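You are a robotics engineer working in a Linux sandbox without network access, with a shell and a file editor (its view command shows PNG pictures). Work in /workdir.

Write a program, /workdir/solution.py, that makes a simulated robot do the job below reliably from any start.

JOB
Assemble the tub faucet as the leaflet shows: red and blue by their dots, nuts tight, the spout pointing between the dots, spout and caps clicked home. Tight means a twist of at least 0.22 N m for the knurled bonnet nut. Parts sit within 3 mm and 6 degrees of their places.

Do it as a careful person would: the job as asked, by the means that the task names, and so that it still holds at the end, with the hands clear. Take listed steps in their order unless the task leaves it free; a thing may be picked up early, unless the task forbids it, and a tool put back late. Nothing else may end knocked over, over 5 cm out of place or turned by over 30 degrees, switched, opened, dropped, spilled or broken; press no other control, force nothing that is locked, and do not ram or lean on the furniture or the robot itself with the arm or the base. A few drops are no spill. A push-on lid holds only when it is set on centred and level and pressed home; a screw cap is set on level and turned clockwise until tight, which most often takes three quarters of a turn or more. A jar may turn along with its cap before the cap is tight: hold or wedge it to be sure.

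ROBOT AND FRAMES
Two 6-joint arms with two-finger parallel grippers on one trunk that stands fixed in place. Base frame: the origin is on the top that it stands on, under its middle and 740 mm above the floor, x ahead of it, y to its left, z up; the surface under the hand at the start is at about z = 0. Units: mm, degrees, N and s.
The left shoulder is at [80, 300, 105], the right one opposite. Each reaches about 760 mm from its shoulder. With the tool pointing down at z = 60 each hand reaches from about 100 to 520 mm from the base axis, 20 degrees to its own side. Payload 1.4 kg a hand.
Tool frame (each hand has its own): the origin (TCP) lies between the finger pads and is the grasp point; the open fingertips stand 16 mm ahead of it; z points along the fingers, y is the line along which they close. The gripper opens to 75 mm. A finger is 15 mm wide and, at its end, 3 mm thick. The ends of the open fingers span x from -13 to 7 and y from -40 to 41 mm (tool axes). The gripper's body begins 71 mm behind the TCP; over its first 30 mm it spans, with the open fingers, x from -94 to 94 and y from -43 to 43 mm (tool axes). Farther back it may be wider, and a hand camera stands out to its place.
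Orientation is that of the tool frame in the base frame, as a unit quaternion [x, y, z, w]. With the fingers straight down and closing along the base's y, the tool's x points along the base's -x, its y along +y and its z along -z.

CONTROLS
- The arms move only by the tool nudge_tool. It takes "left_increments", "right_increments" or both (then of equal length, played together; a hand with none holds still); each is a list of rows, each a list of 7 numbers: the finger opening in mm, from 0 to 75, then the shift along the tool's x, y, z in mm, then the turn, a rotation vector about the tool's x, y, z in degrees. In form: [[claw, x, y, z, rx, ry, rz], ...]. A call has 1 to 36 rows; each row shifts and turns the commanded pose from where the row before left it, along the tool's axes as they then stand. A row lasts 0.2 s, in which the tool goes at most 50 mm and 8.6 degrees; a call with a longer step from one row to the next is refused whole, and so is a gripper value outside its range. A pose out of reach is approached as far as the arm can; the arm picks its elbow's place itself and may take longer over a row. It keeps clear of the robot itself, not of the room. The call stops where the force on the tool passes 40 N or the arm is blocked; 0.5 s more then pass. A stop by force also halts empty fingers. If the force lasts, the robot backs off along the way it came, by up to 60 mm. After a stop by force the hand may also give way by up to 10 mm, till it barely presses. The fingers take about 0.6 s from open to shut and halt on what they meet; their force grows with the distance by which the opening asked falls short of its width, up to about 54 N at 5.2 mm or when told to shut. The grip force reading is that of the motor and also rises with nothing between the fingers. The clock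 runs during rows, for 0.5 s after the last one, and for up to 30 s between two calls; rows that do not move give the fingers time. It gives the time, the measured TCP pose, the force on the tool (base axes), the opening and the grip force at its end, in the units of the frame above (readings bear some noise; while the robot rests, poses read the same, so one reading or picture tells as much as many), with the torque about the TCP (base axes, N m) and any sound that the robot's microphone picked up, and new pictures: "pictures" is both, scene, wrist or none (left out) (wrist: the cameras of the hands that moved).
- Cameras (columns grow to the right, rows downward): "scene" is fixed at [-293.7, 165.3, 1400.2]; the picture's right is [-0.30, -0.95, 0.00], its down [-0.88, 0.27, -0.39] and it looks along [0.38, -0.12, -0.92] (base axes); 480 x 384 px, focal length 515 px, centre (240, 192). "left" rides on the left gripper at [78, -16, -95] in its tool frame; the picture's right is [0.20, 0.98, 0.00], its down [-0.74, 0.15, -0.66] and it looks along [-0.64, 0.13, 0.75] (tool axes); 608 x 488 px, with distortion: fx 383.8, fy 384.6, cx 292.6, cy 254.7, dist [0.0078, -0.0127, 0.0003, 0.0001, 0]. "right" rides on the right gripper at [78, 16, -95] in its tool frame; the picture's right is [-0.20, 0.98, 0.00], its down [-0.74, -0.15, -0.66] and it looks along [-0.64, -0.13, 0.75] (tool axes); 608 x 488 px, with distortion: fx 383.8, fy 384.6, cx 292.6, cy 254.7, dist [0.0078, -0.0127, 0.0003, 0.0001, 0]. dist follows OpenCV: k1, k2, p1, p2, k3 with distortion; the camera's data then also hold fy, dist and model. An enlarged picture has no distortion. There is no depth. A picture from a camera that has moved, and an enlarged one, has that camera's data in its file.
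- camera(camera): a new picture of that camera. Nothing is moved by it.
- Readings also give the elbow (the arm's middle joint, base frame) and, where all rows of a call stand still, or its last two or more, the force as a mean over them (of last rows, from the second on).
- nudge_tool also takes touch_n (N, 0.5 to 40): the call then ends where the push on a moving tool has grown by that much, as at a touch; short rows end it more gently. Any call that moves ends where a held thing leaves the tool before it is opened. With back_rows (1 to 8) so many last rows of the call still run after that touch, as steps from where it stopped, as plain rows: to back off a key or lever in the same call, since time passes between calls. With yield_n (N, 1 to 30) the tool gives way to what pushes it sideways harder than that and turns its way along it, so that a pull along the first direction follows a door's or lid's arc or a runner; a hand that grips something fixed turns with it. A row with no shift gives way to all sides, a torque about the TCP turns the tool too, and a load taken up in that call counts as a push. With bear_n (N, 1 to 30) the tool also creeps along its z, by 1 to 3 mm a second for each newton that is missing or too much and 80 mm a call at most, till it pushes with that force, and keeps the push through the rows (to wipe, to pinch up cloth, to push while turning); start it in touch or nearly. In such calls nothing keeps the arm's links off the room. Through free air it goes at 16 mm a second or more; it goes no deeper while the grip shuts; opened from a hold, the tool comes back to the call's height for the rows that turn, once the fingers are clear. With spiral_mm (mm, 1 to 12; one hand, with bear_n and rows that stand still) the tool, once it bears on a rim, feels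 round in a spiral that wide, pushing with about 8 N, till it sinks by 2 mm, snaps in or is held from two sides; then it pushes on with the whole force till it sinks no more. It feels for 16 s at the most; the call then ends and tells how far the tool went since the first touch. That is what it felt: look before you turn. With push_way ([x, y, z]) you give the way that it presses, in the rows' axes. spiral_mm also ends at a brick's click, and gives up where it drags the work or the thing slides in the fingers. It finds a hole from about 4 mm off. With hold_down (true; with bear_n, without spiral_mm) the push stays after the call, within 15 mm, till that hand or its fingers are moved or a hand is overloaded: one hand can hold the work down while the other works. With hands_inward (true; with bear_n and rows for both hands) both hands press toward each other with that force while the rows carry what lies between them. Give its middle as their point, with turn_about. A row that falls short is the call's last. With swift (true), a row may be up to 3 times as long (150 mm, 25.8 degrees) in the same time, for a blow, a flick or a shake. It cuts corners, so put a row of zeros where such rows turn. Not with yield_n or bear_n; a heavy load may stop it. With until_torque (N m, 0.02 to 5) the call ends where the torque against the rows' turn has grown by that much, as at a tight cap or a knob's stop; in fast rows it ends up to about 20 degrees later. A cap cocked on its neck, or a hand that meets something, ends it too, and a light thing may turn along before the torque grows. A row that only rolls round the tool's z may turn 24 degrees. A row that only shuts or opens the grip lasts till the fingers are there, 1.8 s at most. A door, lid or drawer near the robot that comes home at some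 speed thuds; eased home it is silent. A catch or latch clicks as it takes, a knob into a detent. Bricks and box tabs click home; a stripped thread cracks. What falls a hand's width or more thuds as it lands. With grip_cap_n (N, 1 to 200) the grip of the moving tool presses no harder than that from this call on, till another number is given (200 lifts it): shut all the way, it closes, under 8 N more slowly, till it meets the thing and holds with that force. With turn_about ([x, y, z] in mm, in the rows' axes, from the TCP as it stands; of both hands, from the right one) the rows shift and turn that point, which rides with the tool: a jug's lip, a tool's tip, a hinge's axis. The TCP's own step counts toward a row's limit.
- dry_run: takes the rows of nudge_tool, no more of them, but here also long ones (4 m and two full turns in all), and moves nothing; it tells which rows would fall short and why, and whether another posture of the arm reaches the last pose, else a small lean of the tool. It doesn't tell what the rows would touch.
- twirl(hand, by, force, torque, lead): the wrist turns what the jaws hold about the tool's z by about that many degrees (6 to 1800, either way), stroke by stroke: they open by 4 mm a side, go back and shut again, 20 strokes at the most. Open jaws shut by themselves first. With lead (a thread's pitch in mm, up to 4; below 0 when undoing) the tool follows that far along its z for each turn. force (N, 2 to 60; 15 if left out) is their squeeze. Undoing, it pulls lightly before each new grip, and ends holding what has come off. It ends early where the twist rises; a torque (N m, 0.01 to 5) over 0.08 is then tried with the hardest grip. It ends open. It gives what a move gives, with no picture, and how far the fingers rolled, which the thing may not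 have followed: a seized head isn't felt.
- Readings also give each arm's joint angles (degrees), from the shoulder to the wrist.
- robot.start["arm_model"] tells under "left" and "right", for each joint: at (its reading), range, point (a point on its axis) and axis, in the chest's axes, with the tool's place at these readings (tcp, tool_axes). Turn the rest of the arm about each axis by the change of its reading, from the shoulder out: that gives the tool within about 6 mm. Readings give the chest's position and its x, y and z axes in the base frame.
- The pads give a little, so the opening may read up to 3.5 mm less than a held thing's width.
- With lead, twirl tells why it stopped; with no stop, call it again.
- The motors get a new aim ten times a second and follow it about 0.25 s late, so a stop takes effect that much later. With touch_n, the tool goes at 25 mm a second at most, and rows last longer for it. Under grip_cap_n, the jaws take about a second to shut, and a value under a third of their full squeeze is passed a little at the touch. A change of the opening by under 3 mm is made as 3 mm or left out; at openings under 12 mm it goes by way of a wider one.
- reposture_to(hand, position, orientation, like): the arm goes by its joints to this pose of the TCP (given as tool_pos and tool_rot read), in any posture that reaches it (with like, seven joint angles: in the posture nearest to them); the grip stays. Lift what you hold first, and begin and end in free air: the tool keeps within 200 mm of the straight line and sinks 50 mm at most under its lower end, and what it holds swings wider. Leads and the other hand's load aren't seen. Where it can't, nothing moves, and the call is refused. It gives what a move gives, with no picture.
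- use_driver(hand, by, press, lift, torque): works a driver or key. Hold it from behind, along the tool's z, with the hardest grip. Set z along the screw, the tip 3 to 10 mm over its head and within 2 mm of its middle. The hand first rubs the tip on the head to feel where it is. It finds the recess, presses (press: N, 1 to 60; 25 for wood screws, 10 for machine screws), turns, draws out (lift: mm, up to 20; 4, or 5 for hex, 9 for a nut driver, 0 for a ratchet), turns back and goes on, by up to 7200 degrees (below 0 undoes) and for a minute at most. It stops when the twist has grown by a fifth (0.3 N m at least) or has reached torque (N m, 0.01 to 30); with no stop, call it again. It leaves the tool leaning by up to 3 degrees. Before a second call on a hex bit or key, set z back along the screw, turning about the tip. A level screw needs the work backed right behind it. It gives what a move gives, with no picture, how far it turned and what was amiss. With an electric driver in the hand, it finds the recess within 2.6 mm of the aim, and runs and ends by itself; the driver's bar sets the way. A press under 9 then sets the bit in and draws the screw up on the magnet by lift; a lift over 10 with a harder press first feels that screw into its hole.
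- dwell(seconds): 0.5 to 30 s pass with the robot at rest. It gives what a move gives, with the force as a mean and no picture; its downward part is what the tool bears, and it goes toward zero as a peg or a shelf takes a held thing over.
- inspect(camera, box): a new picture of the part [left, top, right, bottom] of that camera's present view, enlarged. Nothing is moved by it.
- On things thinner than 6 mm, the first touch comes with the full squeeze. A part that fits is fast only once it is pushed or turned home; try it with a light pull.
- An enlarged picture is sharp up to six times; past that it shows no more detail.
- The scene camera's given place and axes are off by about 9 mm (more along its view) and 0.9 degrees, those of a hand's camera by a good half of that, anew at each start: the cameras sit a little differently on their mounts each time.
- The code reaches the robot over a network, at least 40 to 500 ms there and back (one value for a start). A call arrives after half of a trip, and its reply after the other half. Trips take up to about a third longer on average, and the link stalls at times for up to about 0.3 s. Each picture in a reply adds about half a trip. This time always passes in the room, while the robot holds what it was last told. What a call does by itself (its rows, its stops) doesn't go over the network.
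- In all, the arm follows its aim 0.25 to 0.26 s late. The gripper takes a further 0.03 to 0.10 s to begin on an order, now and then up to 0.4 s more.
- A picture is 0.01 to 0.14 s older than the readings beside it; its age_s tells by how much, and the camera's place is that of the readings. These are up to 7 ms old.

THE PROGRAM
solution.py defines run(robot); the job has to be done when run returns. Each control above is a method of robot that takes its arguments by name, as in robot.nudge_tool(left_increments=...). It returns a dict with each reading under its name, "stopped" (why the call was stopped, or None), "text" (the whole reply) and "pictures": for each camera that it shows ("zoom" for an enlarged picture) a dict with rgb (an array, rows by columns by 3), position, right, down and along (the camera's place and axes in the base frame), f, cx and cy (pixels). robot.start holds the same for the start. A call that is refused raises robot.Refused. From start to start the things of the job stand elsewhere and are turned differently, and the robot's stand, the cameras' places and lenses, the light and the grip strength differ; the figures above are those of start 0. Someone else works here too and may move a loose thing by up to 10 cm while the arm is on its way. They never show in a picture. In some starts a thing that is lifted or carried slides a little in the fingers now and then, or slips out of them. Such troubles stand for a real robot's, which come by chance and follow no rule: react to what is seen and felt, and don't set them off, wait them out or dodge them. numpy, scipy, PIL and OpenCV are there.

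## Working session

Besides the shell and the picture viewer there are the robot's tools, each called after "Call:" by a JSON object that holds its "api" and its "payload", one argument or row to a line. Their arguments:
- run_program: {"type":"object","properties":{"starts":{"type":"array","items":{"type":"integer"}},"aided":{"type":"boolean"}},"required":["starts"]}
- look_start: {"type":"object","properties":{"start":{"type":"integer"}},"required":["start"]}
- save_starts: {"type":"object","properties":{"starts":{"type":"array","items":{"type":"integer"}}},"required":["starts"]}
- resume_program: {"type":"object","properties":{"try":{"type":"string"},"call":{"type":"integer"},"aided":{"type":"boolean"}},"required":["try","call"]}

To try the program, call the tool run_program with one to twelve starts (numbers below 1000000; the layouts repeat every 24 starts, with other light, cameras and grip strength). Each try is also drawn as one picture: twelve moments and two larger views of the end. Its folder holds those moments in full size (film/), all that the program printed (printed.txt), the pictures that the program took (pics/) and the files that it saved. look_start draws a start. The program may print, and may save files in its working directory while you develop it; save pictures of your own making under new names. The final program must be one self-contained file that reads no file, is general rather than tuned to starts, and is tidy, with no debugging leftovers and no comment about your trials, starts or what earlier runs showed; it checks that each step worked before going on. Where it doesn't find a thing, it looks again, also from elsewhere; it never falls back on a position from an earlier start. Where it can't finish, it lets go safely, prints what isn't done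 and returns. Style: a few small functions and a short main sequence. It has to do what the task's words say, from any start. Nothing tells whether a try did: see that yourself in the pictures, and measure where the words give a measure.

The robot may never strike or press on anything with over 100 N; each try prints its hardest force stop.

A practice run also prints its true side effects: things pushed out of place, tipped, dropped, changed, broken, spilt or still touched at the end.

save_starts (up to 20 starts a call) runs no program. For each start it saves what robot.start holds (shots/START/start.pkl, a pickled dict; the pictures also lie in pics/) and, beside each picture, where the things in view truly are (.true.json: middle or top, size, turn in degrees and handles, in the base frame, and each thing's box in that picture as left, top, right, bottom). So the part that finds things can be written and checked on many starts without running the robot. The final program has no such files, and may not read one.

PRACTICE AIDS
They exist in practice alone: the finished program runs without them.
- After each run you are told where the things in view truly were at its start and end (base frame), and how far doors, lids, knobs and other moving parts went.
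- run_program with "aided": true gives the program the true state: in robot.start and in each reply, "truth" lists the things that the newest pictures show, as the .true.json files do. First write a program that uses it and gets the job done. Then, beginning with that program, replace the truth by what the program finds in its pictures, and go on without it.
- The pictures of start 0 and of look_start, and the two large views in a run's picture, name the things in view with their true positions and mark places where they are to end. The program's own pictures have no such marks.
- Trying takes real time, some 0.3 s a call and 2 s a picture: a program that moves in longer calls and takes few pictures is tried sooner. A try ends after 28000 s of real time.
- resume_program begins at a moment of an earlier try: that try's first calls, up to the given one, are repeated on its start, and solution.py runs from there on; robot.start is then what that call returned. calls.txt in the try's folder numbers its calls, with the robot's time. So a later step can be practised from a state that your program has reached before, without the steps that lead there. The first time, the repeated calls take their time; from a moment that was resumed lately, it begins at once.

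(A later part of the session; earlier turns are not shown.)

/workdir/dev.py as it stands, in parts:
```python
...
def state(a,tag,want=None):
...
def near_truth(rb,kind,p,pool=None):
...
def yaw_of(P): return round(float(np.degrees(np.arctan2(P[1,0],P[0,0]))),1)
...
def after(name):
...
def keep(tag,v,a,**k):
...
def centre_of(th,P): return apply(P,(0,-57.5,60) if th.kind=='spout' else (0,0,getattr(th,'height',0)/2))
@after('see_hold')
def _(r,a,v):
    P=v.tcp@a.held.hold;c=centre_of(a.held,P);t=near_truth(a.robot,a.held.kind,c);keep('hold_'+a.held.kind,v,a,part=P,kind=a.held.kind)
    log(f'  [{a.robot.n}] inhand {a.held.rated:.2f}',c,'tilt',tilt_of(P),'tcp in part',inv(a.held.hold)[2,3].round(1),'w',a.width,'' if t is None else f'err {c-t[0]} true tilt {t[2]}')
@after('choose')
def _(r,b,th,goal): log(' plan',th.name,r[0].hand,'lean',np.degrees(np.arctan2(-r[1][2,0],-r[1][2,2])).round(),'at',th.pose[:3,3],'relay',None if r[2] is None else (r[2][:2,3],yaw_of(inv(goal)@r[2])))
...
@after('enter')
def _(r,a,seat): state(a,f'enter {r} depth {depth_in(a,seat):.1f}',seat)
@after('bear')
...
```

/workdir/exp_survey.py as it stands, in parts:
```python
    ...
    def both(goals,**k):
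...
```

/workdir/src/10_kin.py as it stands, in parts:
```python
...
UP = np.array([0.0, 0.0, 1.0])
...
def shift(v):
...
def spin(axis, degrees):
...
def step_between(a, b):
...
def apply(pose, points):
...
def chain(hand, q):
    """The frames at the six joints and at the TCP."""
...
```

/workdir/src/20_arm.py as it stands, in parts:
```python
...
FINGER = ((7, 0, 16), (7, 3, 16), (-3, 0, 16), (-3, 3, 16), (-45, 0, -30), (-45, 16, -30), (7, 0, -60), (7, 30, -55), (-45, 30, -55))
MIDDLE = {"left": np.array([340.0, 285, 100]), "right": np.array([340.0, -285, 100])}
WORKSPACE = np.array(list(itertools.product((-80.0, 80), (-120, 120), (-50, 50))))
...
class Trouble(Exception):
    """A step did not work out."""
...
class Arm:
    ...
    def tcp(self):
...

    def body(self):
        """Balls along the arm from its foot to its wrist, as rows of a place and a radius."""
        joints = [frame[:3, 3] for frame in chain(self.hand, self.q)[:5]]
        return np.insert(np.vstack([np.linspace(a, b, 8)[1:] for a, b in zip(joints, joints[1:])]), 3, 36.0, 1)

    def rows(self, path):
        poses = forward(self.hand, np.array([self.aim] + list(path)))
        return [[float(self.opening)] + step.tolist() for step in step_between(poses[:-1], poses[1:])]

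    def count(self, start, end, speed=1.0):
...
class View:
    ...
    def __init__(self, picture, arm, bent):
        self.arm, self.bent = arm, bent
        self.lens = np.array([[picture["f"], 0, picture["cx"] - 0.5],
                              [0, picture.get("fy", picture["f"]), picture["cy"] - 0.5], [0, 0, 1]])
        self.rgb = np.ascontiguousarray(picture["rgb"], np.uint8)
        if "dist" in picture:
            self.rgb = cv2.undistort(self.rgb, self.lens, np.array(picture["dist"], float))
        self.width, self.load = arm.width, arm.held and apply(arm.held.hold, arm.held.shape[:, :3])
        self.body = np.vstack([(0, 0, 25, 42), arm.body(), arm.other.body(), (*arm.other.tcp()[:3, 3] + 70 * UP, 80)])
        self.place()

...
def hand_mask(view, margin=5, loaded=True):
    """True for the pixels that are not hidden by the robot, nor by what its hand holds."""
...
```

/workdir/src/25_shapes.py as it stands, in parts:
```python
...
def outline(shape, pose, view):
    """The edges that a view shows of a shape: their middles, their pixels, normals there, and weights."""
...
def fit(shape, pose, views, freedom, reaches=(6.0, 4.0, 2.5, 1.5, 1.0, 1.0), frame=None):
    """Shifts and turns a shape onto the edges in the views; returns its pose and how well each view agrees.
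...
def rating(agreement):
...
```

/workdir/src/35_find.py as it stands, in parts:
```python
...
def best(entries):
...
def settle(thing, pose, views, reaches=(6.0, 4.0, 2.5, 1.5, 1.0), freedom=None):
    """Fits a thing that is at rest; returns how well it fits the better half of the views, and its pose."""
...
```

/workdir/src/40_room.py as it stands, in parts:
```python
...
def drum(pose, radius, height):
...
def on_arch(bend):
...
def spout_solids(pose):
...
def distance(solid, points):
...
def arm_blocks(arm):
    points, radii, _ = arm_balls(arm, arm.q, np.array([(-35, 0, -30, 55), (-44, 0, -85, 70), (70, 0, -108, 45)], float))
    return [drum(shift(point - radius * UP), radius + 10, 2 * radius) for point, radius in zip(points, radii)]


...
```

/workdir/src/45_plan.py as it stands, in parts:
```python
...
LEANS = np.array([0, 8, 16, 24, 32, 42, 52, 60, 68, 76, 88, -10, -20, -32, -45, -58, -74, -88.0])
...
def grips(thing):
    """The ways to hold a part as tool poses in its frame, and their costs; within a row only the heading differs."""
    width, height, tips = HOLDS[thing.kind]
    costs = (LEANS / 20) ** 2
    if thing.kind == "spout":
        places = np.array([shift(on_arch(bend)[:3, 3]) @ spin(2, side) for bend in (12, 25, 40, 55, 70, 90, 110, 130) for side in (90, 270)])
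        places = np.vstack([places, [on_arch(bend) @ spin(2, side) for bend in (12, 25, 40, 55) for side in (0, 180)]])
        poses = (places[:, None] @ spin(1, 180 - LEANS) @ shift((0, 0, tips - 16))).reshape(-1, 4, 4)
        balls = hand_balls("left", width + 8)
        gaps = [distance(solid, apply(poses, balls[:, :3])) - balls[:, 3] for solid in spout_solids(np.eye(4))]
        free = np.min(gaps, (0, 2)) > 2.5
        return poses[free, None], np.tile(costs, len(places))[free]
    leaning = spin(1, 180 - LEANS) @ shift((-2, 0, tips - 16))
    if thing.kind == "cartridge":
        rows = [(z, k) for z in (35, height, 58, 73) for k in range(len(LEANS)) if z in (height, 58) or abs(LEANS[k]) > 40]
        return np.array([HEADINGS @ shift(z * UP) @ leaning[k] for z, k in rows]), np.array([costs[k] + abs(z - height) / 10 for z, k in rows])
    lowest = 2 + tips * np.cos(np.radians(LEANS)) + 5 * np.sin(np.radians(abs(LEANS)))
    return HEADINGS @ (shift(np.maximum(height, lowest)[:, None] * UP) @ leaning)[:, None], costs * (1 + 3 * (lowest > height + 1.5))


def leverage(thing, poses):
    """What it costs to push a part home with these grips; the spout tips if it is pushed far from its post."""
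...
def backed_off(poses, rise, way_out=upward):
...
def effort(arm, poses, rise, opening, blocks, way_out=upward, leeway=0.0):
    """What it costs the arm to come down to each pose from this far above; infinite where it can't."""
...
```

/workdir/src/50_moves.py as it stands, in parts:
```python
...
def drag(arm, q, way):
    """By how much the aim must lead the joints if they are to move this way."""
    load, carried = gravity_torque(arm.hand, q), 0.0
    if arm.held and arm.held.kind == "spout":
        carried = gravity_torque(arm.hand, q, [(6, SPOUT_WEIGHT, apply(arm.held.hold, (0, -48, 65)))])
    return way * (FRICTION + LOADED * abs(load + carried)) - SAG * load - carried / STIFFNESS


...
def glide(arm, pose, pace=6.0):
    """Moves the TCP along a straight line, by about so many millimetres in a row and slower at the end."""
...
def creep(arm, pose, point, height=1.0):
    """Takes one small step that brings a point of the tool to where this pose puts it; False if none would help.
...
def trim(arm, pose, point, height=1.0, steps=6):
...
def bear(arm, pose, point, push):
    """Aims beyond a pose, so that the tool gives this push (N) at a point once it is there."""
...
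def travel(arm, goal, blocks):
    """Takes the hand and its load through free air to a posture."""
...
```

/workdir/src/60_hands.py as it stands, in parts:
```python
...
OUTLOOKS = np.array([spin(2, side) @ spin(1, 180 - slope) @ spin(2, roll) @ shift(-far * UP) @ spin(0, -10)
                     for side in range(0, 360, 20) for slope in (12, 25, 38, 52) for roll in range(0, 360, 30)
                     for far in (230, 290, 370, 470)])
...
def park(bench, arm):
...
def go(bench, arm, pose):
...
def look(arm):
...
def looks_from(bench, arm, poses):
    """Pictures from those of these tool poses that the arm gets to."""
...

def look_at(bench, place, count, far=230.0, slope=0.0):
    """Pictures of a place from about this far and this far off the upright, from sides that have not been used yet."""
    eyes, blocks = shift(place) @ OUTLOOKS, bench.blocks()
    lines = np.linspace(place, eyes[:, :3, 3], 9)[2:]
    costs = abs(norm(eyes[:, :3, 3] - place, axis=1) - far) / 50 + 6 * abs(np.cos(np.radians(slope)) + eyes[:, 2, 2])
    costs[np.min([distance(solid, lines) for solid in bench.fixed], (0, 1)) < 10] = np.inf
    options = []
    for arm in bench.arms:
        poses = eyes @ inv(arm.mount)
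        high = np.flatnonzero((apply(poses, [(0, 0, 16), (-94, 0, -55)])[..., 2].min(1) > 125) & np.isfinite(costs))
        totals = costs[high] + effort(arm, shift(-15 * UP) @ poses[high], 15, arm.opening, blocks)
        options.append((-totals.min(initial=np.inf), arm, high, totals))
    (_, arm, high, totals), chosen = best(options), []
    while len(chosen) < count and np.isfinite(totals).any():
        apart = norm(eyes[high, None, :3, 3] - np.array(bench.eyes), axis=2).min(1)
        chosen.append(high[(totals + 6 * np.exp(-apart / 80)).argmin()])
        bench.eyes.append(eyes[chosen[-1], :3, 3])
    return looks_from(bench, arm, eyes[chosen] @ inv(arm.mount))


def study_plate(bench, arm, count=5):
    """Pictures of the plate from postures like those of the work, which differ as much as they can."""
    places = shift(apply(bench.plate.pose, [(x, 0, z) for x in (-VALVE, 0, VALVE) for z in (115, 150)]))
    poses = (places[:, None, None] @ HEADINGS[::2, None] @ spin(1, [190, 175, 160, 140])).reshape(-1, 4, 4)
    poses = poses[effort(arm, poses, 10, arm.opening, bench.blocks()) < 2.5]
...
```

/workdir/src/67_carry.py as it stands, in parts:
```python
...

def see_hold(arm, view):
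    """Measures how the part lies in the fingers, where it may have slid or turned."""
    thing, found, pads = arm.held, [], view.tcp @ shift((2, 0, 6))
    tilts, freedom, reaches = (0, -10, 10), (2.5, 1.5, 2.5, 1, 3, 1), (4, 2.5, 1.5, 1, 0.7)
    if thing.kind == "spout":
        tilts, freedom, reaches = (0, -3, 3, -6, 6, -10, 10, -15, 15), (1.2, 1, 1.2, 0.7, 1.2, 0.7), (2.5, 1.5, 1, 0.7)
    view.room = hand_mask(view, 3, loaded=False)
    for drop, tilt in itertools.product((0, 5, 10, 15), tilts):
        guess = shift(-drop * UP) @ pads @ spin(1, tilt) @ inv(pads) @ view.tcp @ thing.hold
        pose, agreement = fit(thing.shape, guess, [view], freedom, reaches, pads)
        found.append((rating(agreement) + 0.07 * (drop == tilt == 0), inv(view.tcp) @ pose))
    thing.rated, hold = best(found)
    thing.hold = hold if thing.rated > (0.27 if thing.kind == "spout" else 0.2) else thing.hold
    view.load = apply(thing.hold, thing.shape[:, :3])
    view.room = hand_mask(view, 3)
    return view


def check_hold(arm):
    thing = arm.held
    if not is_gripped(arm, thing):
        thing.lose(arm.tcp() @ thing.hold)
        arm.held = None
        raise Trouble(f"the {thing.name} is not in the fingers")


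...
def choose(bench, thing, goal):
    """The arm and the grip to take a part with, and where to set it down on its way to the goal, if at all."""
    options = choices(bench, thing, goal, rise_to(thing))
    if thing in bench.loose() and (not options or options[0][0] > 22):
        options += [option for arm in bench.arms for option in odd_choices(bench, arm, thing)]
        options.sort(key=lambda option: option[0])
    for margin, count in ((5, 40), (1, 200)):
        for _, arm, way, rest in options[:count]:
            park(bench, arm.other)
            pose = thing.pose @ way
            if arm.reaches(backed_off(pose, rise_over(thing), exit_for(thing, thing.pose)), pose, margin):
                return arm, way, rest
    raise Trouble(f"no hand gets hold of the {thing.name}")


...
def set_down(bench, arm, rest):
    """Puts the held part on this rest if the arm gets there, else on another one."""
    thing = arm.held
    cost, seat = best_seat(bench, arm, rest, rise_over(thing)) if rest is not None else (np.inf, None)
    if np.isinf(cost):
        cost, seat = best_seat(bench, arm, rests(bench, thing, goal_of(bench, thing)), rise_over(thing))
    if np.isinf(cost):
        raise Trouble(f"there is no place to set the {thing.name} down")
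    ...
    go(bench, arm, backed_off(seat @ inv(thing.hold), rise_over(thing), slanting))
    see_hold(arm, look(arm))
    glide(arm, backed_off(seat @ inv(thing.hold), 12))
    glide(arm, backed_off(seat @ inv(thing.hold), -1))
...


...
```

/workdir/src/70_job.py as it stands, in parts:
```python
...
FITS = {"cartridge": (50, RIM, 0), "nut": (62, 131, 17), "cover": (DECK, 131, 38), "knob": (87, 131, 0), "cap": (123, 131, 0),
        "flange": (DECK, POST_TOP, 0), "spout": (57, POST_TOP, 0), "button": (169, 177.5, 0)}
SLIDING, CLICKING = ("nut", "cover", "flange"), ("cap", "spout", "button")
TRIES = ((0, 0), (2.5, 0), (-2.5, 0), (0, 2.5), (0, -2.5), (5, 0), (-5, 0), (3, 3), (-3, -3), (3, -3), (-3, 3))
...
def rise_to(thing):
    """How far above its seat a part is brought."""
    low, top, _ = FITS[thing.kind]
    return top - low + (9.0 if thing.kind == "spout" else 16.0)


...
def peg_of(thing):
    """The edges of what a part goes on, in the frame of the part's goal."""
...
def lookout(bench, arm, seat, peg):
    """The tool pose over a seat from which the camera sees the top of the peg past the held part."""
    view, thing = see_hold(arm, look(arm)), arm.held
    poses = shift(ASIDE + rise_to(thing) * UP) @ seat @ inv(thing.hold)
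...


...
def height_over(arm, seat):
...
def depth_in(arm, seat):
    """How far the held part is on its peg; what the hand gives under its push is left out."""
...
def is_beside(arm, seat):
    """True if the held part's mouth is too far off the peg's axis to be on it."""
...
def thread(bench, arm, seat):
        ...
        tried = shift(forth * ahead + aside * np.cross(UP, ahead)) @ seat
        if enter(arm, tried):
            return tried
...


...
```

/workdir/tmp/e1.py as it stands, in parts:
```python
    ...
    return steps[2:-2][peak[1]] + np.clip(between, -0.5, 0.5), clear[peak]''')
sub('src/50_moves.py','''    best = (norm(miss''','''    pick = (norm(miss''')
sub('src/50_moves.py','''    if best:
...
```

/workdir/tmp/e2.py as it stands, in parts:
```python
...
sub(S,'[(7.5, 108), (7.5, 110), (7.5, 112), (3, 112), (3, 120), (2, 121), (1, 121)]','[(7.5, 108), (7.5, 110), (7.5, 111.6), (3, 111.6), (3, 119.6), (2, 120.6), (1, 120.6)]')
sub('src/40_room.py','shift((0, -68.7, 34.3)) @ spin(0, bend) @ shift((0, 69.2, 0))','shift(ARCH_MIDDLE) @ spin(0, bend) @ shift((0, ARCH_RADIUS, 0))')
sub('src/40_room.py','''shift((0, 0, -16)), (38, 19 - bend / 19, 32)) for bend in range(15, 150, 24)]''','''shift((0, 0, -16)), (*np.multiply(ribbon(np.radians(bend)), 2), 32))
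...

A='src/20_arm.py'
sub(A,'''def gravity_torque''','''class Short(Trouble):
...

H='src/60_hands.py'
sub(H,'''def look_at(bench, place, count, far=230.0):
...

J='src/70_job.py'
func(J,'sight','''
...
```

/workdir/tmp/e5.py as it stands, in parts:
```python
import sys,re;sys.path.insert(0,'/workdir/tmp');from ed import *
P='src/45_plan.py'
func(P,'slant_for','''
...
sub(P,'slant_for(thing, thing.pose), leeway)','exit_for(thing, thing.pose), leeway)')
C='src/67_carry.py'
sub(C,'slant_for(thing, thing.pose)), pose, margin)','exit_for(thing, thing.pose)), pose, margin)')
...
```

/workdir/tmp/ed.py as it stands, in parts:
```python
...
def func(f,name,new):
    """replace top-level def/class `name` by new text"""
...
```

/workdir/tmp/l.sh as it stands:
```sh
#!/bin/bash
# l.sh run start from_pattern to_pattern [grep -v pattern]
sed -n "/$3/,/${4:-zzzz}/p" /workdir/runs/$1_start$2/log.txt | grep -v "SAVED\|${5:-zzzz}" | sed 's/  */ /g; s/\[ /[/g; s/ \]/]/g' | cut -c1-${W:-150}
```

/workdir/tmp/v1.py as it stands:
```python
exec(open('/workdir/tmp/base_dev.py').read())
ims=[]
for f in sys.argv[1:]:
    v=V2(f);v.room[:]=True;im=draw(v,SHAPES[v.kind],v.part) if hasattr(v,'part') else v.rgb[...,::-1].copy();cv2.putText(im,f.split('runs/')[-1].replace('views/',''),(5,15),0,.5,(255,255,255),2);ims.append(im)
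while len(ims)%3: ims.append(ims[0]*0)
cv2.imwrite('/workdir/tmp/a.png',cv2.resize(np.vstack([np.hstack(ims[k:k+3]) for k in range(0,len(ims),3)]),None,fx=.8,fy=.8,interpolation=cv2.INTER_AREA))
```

```bash
cd /workdir && python3 tmp/v1.py runs/026_start8/views/0702_rest_spout.pkl runs/026_start8/views/0708_hold_spout.pkl runs/026_start8/views/0712_hold_spout.pkl runs/026_start0/views/0712_hold_spout.pkl runs/026_start0/views/0758_hold_spout.pkl runs/026_start0/views/0771_hold_spout.pkl; sed -n '/STEP put_on_spout/,$p' runs/026_start8/log.txt | grep "!\|##\|looked" | cut -c1-140 | head -12;  W=150 tmp/l.sh 026 2 "STEP put_on_blue_cap" "STEP put_on_flange" | head -40
```

```text
## trouble: the spout does not go onto its peg
  [870] looked at [291.8 324.2  46.3] ['r371', 'r370', 'r371']
  [943] looked at [307.4 365.9 117.3] ['l290', 'l231', 'l229', 'l291']
## trouble: the spout is not to be found
  [957] looked at [307.4 365.9 117.3] ['l231', 'l232', 'l229', 'l232']
## trouble: the spout is not to be found
  [966] looked at [291.8 324.2  46.3] ['r370', 'r372', 'r368']
  [977] looked at [307.4 365.9 117.3] ['l231', 'l232', 'l230', 'l289']
## trouble: the spout is not to be found
  [990] looked at [307.4 365.9 117.3] ['l294', 'l231', 'l290', 'l230']
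## trouble: the spout is not to be found
  [1001] looked at [307.4 365.9 117.3] ['l230', 'l231', 'l232', 'l230']
STEP put_on_blue_cap
 plan blue cap left lean 24.0 at [323. -151.3 -1.4] relay None
 [714] settle 0.55 moved [1.4 0.1 -0.5] 0.0 err [3.4 0.8 -1.9] yaw 0.0 -86.0
 [724] inhand 0.71 [317.6 -130.5 58.4] tilt 0.5 tcp in part 20.6 w 16.8 err [5.6 0.5 -2.6] true tilt 0
 [725] inhand 0.71 [318. -131.1 58.8] tilt 0.7 tcp in part 20.8 w 16.8 err [6. -0.1 -2.2] true tilt 0
 [727] inhand 0.75 [304.8 76.8 156.] tilt 0.5 tcp in part 20.9 w 16.8 err [2.8 -0.2 -3.] true tilt 2
 sight [302.9 74.7 123.7] moved [-1.7 1.] aside [-0. 2.9] rated [0.5, 0.06, 0.49, 0.09, 0.11]
 [738] bear 7 [304.4 75.5 128.7] miss [1.6 0.9 1.3] F [1.4, -1.9, 6.9] -0.03 w 16.8
 [739] bear 12 [303.1 75.3 128.2] miss [0.3 0.7 1.1] F [-1.6, 1.5, 11.5] 0.06 w 16.8
 [740] bear 17 [302.9 76.2 127.2] miss [0.1 1.5 0.5] F [-3.5, 1.6, 15.9] 0.03 w 16.8
 [741] bear 22 [302.1 77.8 122.2] miss [-0.7 3.2 -3.6] F [-0.4, 1.4, 22.2] -0.03 w 16.8
 [741] enter True depth 6.8 [302.1 77.8 122.2] miss [-0.7 3.2 -1.5] F [-0.4, 1.4, 22.2] -0.03 w 16.8
 [742] bear 6 [304.2 75.2 128.2] miss [1.3 0.5 7.5] F [-1.8, 2.2, 14.5] 0.01 w 16.8
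 [743] bear 10 [304. 75.6 128.3] miss [1.2 1. 1.6] F [-1.7, 1.4, 10.2] 0.01 w 16.8
 [744] bear 15 [303.6 75.5 127.8] miss [0.7 0.9 1.] F [-1.0, 1.5, 18.5] 0.01 w 16.8
 [745] bear 20 [302.9 76.9 124.2] miss [0.1 2.3 -2.] F [-2.9, 1.3, 17.9] 0.04 w 16.8
 [746] bear 20 [303.5 77.3 126.6] miss [0.7 2.6 3.8] F [-1.6, -0.4, 19.3] -0.03 w 16.8
 [747] bear 24 [303. 77.8 123.9] miss [0.1 3.2 -1.2] F [-3.5, 0.6, 20.7] 0.03 w 16.8
 [748] bear 24 [302.3 78.2 122.] miss [-0.6 3.5 -0.4] F [-0.3, 1.1, 24.9] -0.04 w 16.8
 [749] bear 24 [303.4 76.4 123.6] miss [0.6 1.8 3.1] F [-4.4, 4.0, 24.1] 0.02 w 16.8
 [750] bear 28 [301.5 78.7 121.7] miss [-1.4 4.1 -0.5] F [-4.1, 2.7, 25.6] 0.02 w 16.8
 [751] bear 28 [301.6 78.5 121.4] miss [-1.3 3.8 1.2] F [-2.0, 2.9, 33.8] 0.0 w 16.8
 [752] bear 33 [301.4 78.6 121.] miss [-1.5 3.9 1.1] F [-3.6, 2.4, 32.3] 0.02 w 16.8
 [753] bear 38 [301.1 78.9 120.8] miss [-1.8 4.2 1.3] F [-4.4, 4.2, 34.9] -0.02 w 16.8
## trouble: the blue cap does not go home
 [757] inhand 0.74 [303.8 75.1 154.1] tilt 2.7 tcp in part 20.9 w 16.8 err [3.8 0.1 -1.9] true tilt 4
 [758] inhand 0.75 [303.9 75. 154.] tilt 2.9 tcp in part 21.0 w 16.8 err [3.9 0. -2.] true tilt 4
 [760] inhand 0.74 [305.4 75.2 153.9] tilt 0.4 tcp in part 21.0 w 16.8 err [3.4 -0.8 -2.1] true tilt 1
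 sight [304. 73.8 123.7] moved [-0.6 0.1] aside [0.1 1.8] rated [0.54, 0.07, 0.16, 0.18, 0.11]
 [771] bear 7 [303.6 73.8 128.4] miss [-0.4 0.1 1.5] F [-0.5, -0.8, 6.5] 0.06 w 16.8
 [772] bear 12 [303.8 74.6 128.] miss [-0.2 0.8 1.1] F [-1.6, 2.7, 10.7] -0.03 w 16.8
 [773] bear 17 [303.5 74.6 127.6] miss [-0.5 0.9 1.1] F [0.7, 0.8, 17.0] -0.04 w 16.8
 [774] bear 22 [302.8 74.9 124.1] miss [-1.2 1.1 -2.] F [-2.4, 2.8, 20.2] 0.02 w 16.8
 [774] enter True depth 5.1 [302.8 74.9 124.1] miss [-1.2 1.1 0.5] F [-2.4, 2.8, 20.2] 0.02 w 16.8
 [775] bear 6 [303.8 73.7 128.3] miss [-0.2 -0.1 5.7] F [1.2, -1.5, 8.0] -0.01 w 16.8
 [776] bear 10 [303.3 73.8 128.2] miss [-0.7 0.1 1.4] F [-3.1, 2.1, 9.8] -0.01 w 16.8
 [777] bear 15 [303.6 74.5 127.6] miss [-0.4 0.8 1.] F [0.5, -0.6, 14.6] 0.0 w 16.8
 [778] bear 20 [303.4 74.5 124.5] miss [-0.6 0.7 -1.6] F [-2.5, 1.9, 17.8] -0.03 w 16.8
 [779] bear 20 [303.2 75.3 126.5] miss [-0.8 1.6 3.5] F [-1.3, -0.4, 19.6] -0.01 w 16.8
 [780] bear 24 [302.8 76.3 123.8] miss [-1.1 2.5 -1.3] F [-2.0, 2.4, 21.9] 0.0 w 16.8
```

View /workdir/tmp/a.png

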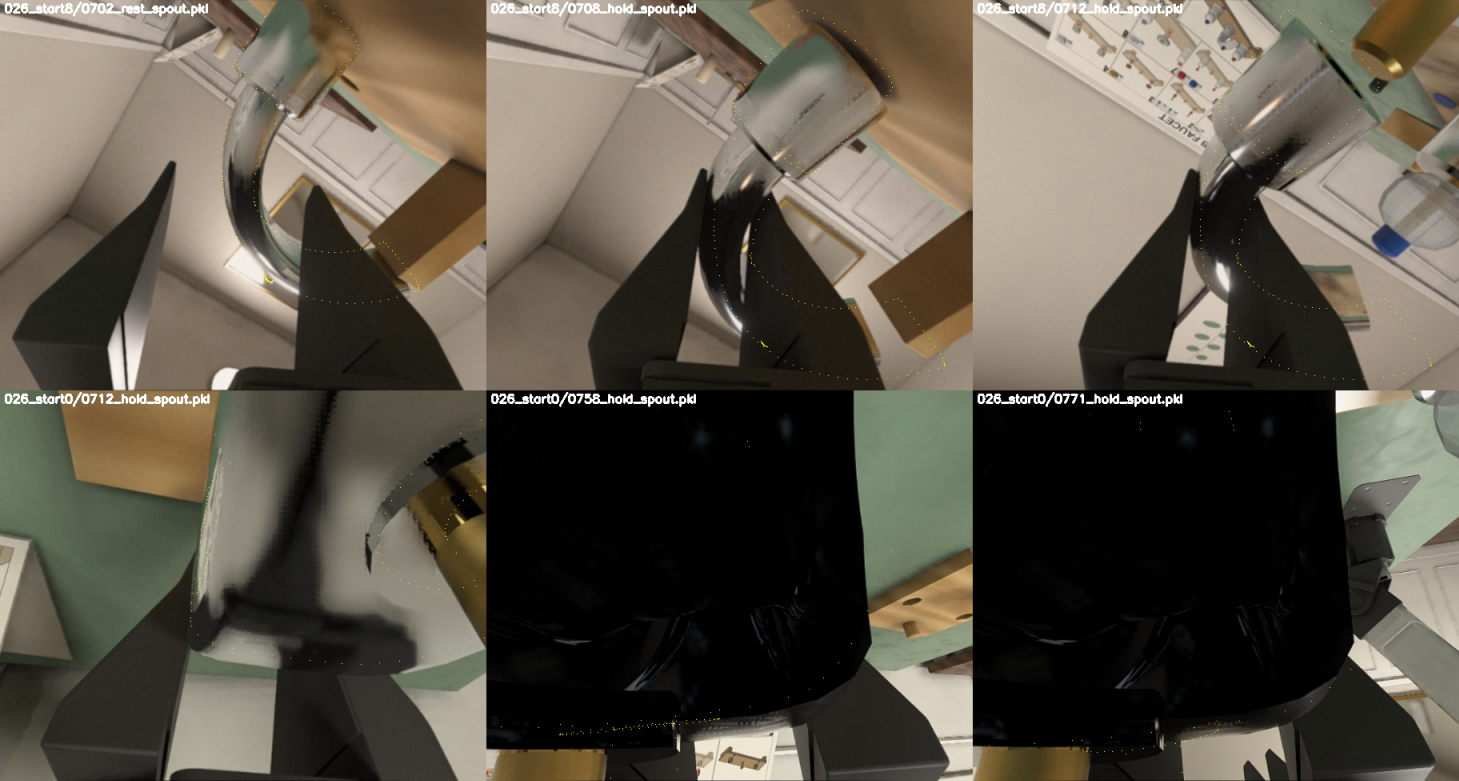

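```bash
cd /workdir && W=150 tmp/l.sh 026 2 "STEP put_on_blue_cap" "STEP put_on_flange" | tail -n +41 | head -12; echo; for s in 0 1 8 22 23 2 5 6; do for st in red_cap blue_cap spout button; do sed -n "/STEP put_on_$st/,/SAVED/p" runs/026_start$s/log.txt | grep -A1 "snap\|click" | grep bear | head -1 | sed 's/.*bear \([0-9]*\) *\[.* \([0-9.]*\) *\] miss.*F \[.*, \(.*\)\].*/\1N F\3 z\2/' | tr '\n' '|'; done; echo; done; W=150 tmp/l.sh 026 2 "STEP put_on_red_cap" "STEP put_on_blue_cap" | tail -9
```

```text
 [781] bear 24 [302.1 76.2 122.8] miss [-1.9 2.4 0.6] F [0.3, 0.8, 22.3] -0.02 w 16.8
 [782] bear 28 [301.6 76.6 121.8] miss [-2.4 2.9 0.5] F [-4.8, 4.2, 28.4] -0.02 w 16.8
 ! 783 nudge_tool ['heard: snap', 'stops so far: 1, the hardest at 61 N', 'stopped in row 7 (left hand): the force on the tool passed its limit at 61 
 ! 784 reposture_to ['stops so far: 1, the hardest at 61 N']
## trouble: a move was stopped (stopped in row 7 (left hand): the force on the tool passed its limit at 61 N (the readings are from after the stop); t
 ! 785 reposture_to ['stops so far: 1, the hardest at 61 N']
 ! 786 nudge_tool ['stops so far: 1, the hardest at 61 N']
 ! 787 nudge_tool ['stops so far: 1, the hardest at 61 N']
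 ! 788 nudge_tool ['stops so far: 1, the hardest at 61 N']
 left cap [304.6 73.7 130.7] -91.2 truth ([303.0, 72.0, 130.0], [123.0, 137.0], 0, -70.0)
 ! 790 reposture_to ['stops so far: 1, the hardest at 61 N']
STEP put_on_flange

15N F17.4 z122.3|15N F19.6 z117.7|
20N F20.9 z121.5|15N F16.1 z121.4|20N F19.4 z54.2|15N F14.3 z|
24N F23.3 z116.6|20N F19.0 z120.2|
15N F13.1 z|15N F14.3 z122.9|20N F15.5 z54.6|15N F16.4 z166.2|
10N F12.3 z119.8|15N F13.3 z118.7|15N F11.9 z56.1|15N F14.6 z|
15N F15.1 z122.6|20N F20.9 z|15N F16.6 z166.5|
15N F17.5 z118.8|15N F13.6 z120.6|20N F16.8 z54.7|15N F17.3 z167.7|
15N F17.2 z120.5|20N F19.2 z120.8|20N F17.6 z54.3|10N F11.2 z|
 [698] inhand 0.80 [306.9 320.9 152.4] tilt 0.9 tcp in part 21.6 w 17.2 err [0.9 2.9 -0.6] true tilt 1
 sight [308.9 304.5 123.7] moved [-0.5 0.9] aside [-2.5 16.6] rated [0.57, 0.22, 0.38, 0.51, 0.1]
 [704] enter True depth 7.2 [309.8 303.6 123.7] miss [0.8 -0.9 0.1] F [1.3, 0.8, 5.6] -0.03 w 17.2
 [705] bear 6 [309.7 303.9 123.6] miss [0.8 -0.7 1.4] F [2.1, -1.3, 8.3] 0.03 w 17.2
 [706] bear 10 [310.3 304.5 123.5] miss [1.4 -0. 1.4] F [-2.3, -0.8, 10.8] 0.0 w 17.2
 ! 707 nudge_tool ['heard: snap']
 [707] bear 15 [309.6 303.7 122.6] miss [0.6 -0.9 0.6] F [-0.4, 0.2, 15.1] 0.0 w 17.2
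 left cap [309.4 303.6 130.7] -91.2 truth ([309.0, 302.0, 130.0], [123.0, 137.0], 0, 180.0)
STEP put_on_blue_cap
```

```bash
cd /workdir && for k in cap button knob cartridge; do echo -n "$k: "; for r in runs/026_start*/log.txt runs/024_start*/log.txt; do awk -v k=$k '/^STEP/{on=($2~k)} on&&/sight/{n=0} on&&/ bear /{n++} on&&/ enter /{printf "%s%d/%s ",($3=="True"?"":"x"),n,$5;n=0}' $r; done; echo; done; cat > tmp/e6.py <<'EOF'
import sys,re;sys.path.insert(0,'/workdir/tmp');from ed import *
P='src/45_plan.py'
sub(P,'''        places = np.vstack([places, [on_arch(bend) @ spin(2, side) for bend in (12, 25, 40, 55) for side in (0, 180)]])
        poses = (places[:, None] @ spin(1, 180 - LEANS) @ shift((0, 0, tips - 16))).reshape(-1, 4, 4)
''','''        sides = np.array([on_arch(bend) @ spin(2, side) for bend in (12, 25, 40, 55) for side in (0, 180)])
        poses = np.vstack([places[:, None] @ spin(1, 180 - LEANS) @ shift((0, 0, tips - 16)),
                           sides[:, None] @ spin(1, 180 - LEANS) @ shift((5, 0, -14))]).reshape(-1, 4, 4)
''')
sub(P,'np.tile(costs, len(places))[free]','np.r_[np.tile(costs, len(places)), np.tile(costs + 10, len(sides))][free]')
A='src/20_arm.py'
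sub(A,'''        joints = [frame[:3, 3] for frame in chain(self.hand, self.q)[:5]]
        return np.insert(np.vstack([np.linspace(a, b, 8)[1:] for a, b in zip(joints, joints[1:])]), 3, 36.0, 1)
''','''        joints = [frame[:3, 3] for frame in chain(self.hand, self.q)[:5]]
        return np.insert(np.vstack([np.linspace(a, b, 8)[1:] for a, b in zip(joints, joints[1:])]), 3, 36.0, 1)

    def fist(self):
        """Balls round the hand."""
        return np.c_[apply(self.tcp(), FIST[:, :3]), FIST[:, 3]]
''')
sub(A,'''arm.other.body(), (*arm.other.tcp()[:3, 3] + 70 * UP, 80)])''','''arm.other.body(), arm.other.fist()])''')
sub(A,'MIDDLE = {','FIST = np.array([(-8, 0, -15, 30), (-50, 0, -62, 48), (-44, 0, -115, 42), (30, 0, -120, 22), (82, 0, -105, 34)], float)\nMIDDLE = {')
sub('src/40_room.py','''    return [drum(shift(point - radius * UP), radius + 10, 2 * radius) for point, radius in zip(points, radii)]
''','''    load = spout_solids(arm.tcp() @ arm.held.hold) if arm.holds_spout() else []
    return load + [drum(shift(point - radius * UP), radius + 10, 2 * radius) for point, radius in zip(points, radii)]
''')
sub(A,'''    def body(self):''','''    def holds_spout(self):
        return self.held is not None and self.held.kind == "spout"

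    def body(self):''')
sub('src/50_moves.py','if arm.held and arm.held.kind == "spout":','if arm.holds_spout():')
H='src/60_hands.py'
sub(H,'for slope in (12, 25, 38, 52)','for slope in (12, 25, 38, 52, 64)')
sub(H,'''    park(bench, arm.other)
    travel(''','''    if not arm.other.holds_spout():
        park(bench, arm.other)
    travel(''')
func(H,'look_at','''
def look_at(bench, place, count, far=230.0, slope=0.0):
    """Pictures of a place from about this far and this far off the upright, from sides that have not been used yet."""
    eyes, busy = shift(place) @ OUTLOOKS, [arm for arm in bench.arms if arm.holds_spout()]
    lines, blocks = np.linspace(place, eyes[:, :3, 3], 9)[2:], bench.blocks()
    costs = abs(norm(eyes[:, :3, 3] - place, axis=1) - far) / 50 + 6 * abs(np.cos(np.radians(slope)) + eyes[:, 2, 2])
    costs[np.min([distance(solid, lines) for solid in bench.fixed], (0, 1)) < 10] = np.inf
    for arm in busy:
        blocks += arm_blocks(arm)
        gaps = [norm(lines - ball[:3], axis=2) - ball[3] for ball in np.vstack([arm.body(), arm.fist()])]
        costs += np.maximum(30 - np.min(gaps, (0, 1)), 0) / 4
    options = []
    for arm in [arm for arm in bench.arms if arm not in busy]:
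        poses = eyes @ inv(arm.mount)
        high = np.flatnonzero((apply(poses, [(0, 0, 16), (-94, 0, -55)])[..., 2].min(1) > 125) & np.isfinite(costs))
        totals = costs[high] + effort(arm, shift(-15 * UP) @ poses[high], 15, arm.opening, blocks)
        options.append((-totals.min(initial=np.inf), arm, high, totals))
    (_, arm, high, totals), chosen = best(options), []
    while len(chosen) < count and np.isfinite(totals).any():
        apart = norm(eyes[high, None, :3, 3] - np.array(bench.eyes), axis=2).min(1)
        chosen.append(high[(totals + 6 * np.exp(-apart / 80)).argmin()])
        bench.eyes.append(eyes[chosen[-1], :3, 3])
    return looks_from(bench, arm, eyes[chosen] @ inv(arm.mount))
''')
C='src/67_carry.py'
func(C,'see_hold','''
def see_round(arm):
    """Measures in the hand's own picture how a round part lies in the fingers."""
    thing, view, found = arm.held, look(arm), []
    pads = view.tcp @ shift((2, 0, 6))
    view.room = hand_mask(view, 3, loaded=False)
    for drop, tilt in itertools.product((0, 5, 10, 15), (0, -10, 10)):
        guess = shift(-drop * UP) @ pads @ spin(1, tilt) @ inv(pads) @ view.tcp @ thing.hold
        pose, agreement = fit(thing.shape, guess, [view], (2.5, 1.5, 2.5, 1, 3, 1), (4, 2.5, 1.5, 1, 0.7), pads)
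        found.append((rating(agreement) + 0.07 * (drop == tilt == 0), inv(view.tcp) @ pose))
    thing.rated, hold = best(found)
    thing.hold = hold if thing.rated > 0.2 else thing.hold
    view.load = apply(thing.hold, thing.shape[:, :3])
    view.room = hand_mask(view, 3)
    return [view]


def see_spout(bench, arm):
    """Measures how the spout lies in the fingers. It hides their own camera's view, so the other hand looks."""
    spout, pose, found = arm.held, arm.tcp() @ arm.held.hold, []
    pads = pose @ shift(apply(inv(spout.hold), (2, 0, 6)))
    del bench.eyes[1:]
    views = look_at(bench, apply(pose, (0, -30, 30)), 4, 260, 58)
    park(bench, arm.other)
    for drop, tilt in itertools.product((0, 8, 16), (0, -7, 7, -14, 14, -21, 21)):
        guess = shift(-drop * UP) @ pads @ spin(0, tilt) @ inv(pads) @ pose
        rated, seen = settle(spout, guess, views, (8, 5, 3, 2, 1.5, 1), (4, 4, 4, 3, 2, 2))
        found.append((rated + 0.05 * (drop == tilt == 0), inv(arm.tcp()) @ seen))
    spout.rated, hold = best(found)
    spout.hold = hold if spout.rated > 0.22 else spout.hold
    return views if spout.rated > 0.22 else []


def see_hold(bench, arm):
    """Measures how the held part lies in the fingers, where it may have slid or turned; returns the pictures."""
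    check_hold(arm)
    return see_spout(bench, arm) if arm.holds_spout() else see_round(arm)
''')
sub(C,'''    see_hold(arm, look(arm))
    glide(arm, backed_off(seat''','''    see_hold(bench, arm)
    glide(arm, backed_off(seat''')
sub(C,'''        see_hold(arm, look(arm))
        cost''','''        if thing is not bench.spout:
            see_hold(bench, arm)
        cost''')
J='src/70_job.py'
sub(J,'(9.0 if thing.kind == "spout" else 16.0)','16.0')
sub(J,'view, thing = see_hold(arm, look(arm)), arm.held','(view,), thing = see_round(arm), arm.held')
func(J,'sight','''
def hover(bench, arm, seat, peg):
    """Holds the part over its peg; returns pictures that show both."""
    thing = arm.held
    for _ in range(3):
        before = thing.hold
        go(bench, arm, shift(rise_to(thing) * UP) @ seat @ inv(before) if arm.holds_spout() else lookout(bench, arm, seat, peg))
        views = see_hold(bench, arm)
        if norm(step_between(before, thing.hold)[3:]) < 5:
            break
    return views


def sight(bench, arm, seat):
    """Returns the held part's seat as pictures of its peg show it; from one picture, the peg's height is taken as known."""
    thing, peg, found = arm.held, peg_of(arm.held), []
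    views, wobble = hover(bench, arm, seat, peg), 2.5 * (thing.kind == "nut")
    for x, y in ((0, 0), (4, 0), (-4, 0), (0, 4), (0, -4)):
        freedom = (2, 2, 2 if len(views) > 1 else 0.7, wobble, wobble, 0)
        pose, agreement = fit(peg, shift((x, y, 0)) @ seat, views, freedom, (4, 2.5, 1.5, 1, 0.7))
        found.append((rating(agreement) + 0.07 * (x == y == 0), pose))
    rated, seen = best(found)
    if rated < 0.2 and sum(outline(peg, seat, view)[3].sum() for view in views) > 15 and not thing.doubted:
        thing.doubted = bench.doubt = True
        raise Trouble(f"the peg for the {thing.name} is not seen")
    top = (0, 0, FITS[thing.kind][1] - FITS[thing.kind][0])
    return shift((apply(seen, top) - apply(seat, top)) * [1, 1, len(views) > 1] * (rated > 0.25)) @ seat
''')
func(J,'enter','''
def enter(bench, arm, seat):
    """Tries to bring the held part onto its peg; True if it is well on it."""
    thing, (low, top, hollow) = arm.held, FITS[arm.held.kind]
    mouth, entry = apply(thing.hold, (0, 0, hollow)), top - low - hollow
    forces = (7, 12, 17, 22, 27) if thing.kind in TIGHT else (7,) if np.isfinite(leverage(thing, inv(thing.hold))) else ()

    def at(height):
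        return shift(height * UP) @ seat @ inv(thing.hold)

    if height_over(arm, seat) > entry + 7:
        glide(arm, at(height_over(arm, seat)))
    glide(arm, at(entry + 5))
    trim(arm, at(entry + 3.5), mouth, 1.5)
    for depth in (1, 6) if forces else (1, 6, 8, 10):
        creep(arm, at(entry - depth), mouth)
    for force in forces:
        if depth_in(arm, seat) > 3.5 or thing.clicked or (force > 7 and depth_in(arm, seat) < 1):
            break
        bear(arm, at(height_over(arm, seat) - 1.5), mouth, -force * UP)
    if arm.force > 14 and not thing.clicked:
        bear(arm, at(height_over(arm, seat)), mouth, -6 * UP)
    if arm.holds_spout() and depth_in(arm, seat) > 3.5 and not thing.clicked:
        see_hold(bench, arm)
    return thing.clicked or depth_in(arm, seat) > 3.5 and not is_beside(arm, seat)
''')
sub(J,'SLIDING, CLICKING = ("nut", "cover", "flange"), ("cap", "spout", "button")','TIGHT, SLIDING, CLICKING = ("cartridge", "knob"), ("nut", "cover", "flange"), ("cap", "spout", "button")')
sub(J,'if enter(arm, tried):','if enter(bench, arm, tried):')
sub(J,'''        check_hold(arm)
        see_hold(arm, look(arm))
    bench.doubt''','''        see_hold(bench, arm)
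    bench.doubt''')
sub('dev.py','''@after('see_hold')
def _(r,a,v):
    P=v.tcp@a.held.hold;c=centre_of(a.held,P);t=near_truth(a.robot,a.held.kind,c);keep('hold_'+a.held.kind,v,a,part=P,kind=a.held.kind)
''','''@after('see_hold')
def _(r,b,a):
    P=a.tcp()@a.held.hold;c=centre_of(a.held,P);t=near_truth(a.robot,a.held.kind,c)
    for k,v in enumerate(r): keep(f'hold{k or ""}_'+a.held.kind,v,v.arm,part=P,kind=a.held.kind)
''')
sub('dev.py',"def _(r,a,seat): state(a,f'enter","def _(r,b,a,seat): state(a,f'enter")
sub('dev.py',"'' if t is None else f'err {c-t[0]} true tilt {t[2]}')","'' if t is None else f'err {c-t[0]} true tilt {t[2]}'+(f' yaw {yaw_of(P)} {t[3]}' if a.holds_spout() else ''))")
EOF
python3 tmp/e6.py; python3 tmp/pl.py 8 23 0 | sed 's/car.*fla//'; grep "SAVED put_on_flange" runs/026_start{0,8,23,6,2}/log.txt
```

```text
cap: 0/6.0 0/4.9 0/5.8 0/7.0 0/7.2 4/6.8 4/5.1 1/6.1 1/4.3 0/4.7 0/7.4 1/6.1 1/6.8 0/6.9 0/4.9 3/9.3 0/7.1 0/5.4 0/4.0 0/5.1 1/7.2 1/5.8 0/4.2 0/5.8 x1/0.5 x1/0.5 x1/0.4 1/7.1 0/6.6 1/4.9 1/6.1 
button: 0/4.3 1/9.4 0/7.5 0/4.0 0/4.4 1/9.6 0/5.0 
knob: 1/6.8 1/4.1 1/5.2 2/5.4 2/4.8 2/6.4 1/3.8 1/3.7 1/3.7 1/3.6 2/4.4 0/4.7 1/4.5 2/3.6 1/4.0 1/6.2 0/3.7 1/5.6 2/5.7 0/4.0 0/3.9 2/4.6 x1/-0.1 0/4.2 1/4.0 2/6.4 0/3.9 2/6.2 2/5.1 2/15.1 1/4.3 
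cartridge: 1/8.6 1/12.3 1/11.1 1/7.3 1/7.4 0/4.8 1/8.8 1/4.1 0/4.3 0/4.8 1/4.0 0/4.6 0/5.2 1/11.8 0/3.9 1/7.5 1/9.9 0/3.5 x1/-3.0 1/9.8 0/4.0 1/6.4 0/3.6 0/4.9 1/8.1 1/6.9 1/7.0 1/5.2 1/7.1 0/3.5 1/6.7 
8:  l8(0) spo l68(30)[y-6]>108>l8(1)[y-0] but l24(1)  7
23:  l8(0) spo l76(23)[y-118]>-12>l16(1)[y-2] but l16(2)  3
0:  r8(0) spo l8(9)[y-2]>-108>r16(2)[y-2] but l24(3)  7
runs/026_start0/log.txt:SAVED put_on_flange 700 t 1459.8 cpu 47 MB 276
runs/026_start8/log.txt:SAVED put_on_flange 699 t 1388.2 cpu 53 MB 275
runs/026_start23/log.txt:SAVED put_on_flange 631 t 1157.6 cpu 43 MB 277
runs/026_start6/log.txt:SAVED put_on_flange 739 t 1613.3 cpu 48 MB 269
runs/026_start2/log.txt:SAVED put_on_flange 817 t 1583.1 cpu 65 MB 447
```

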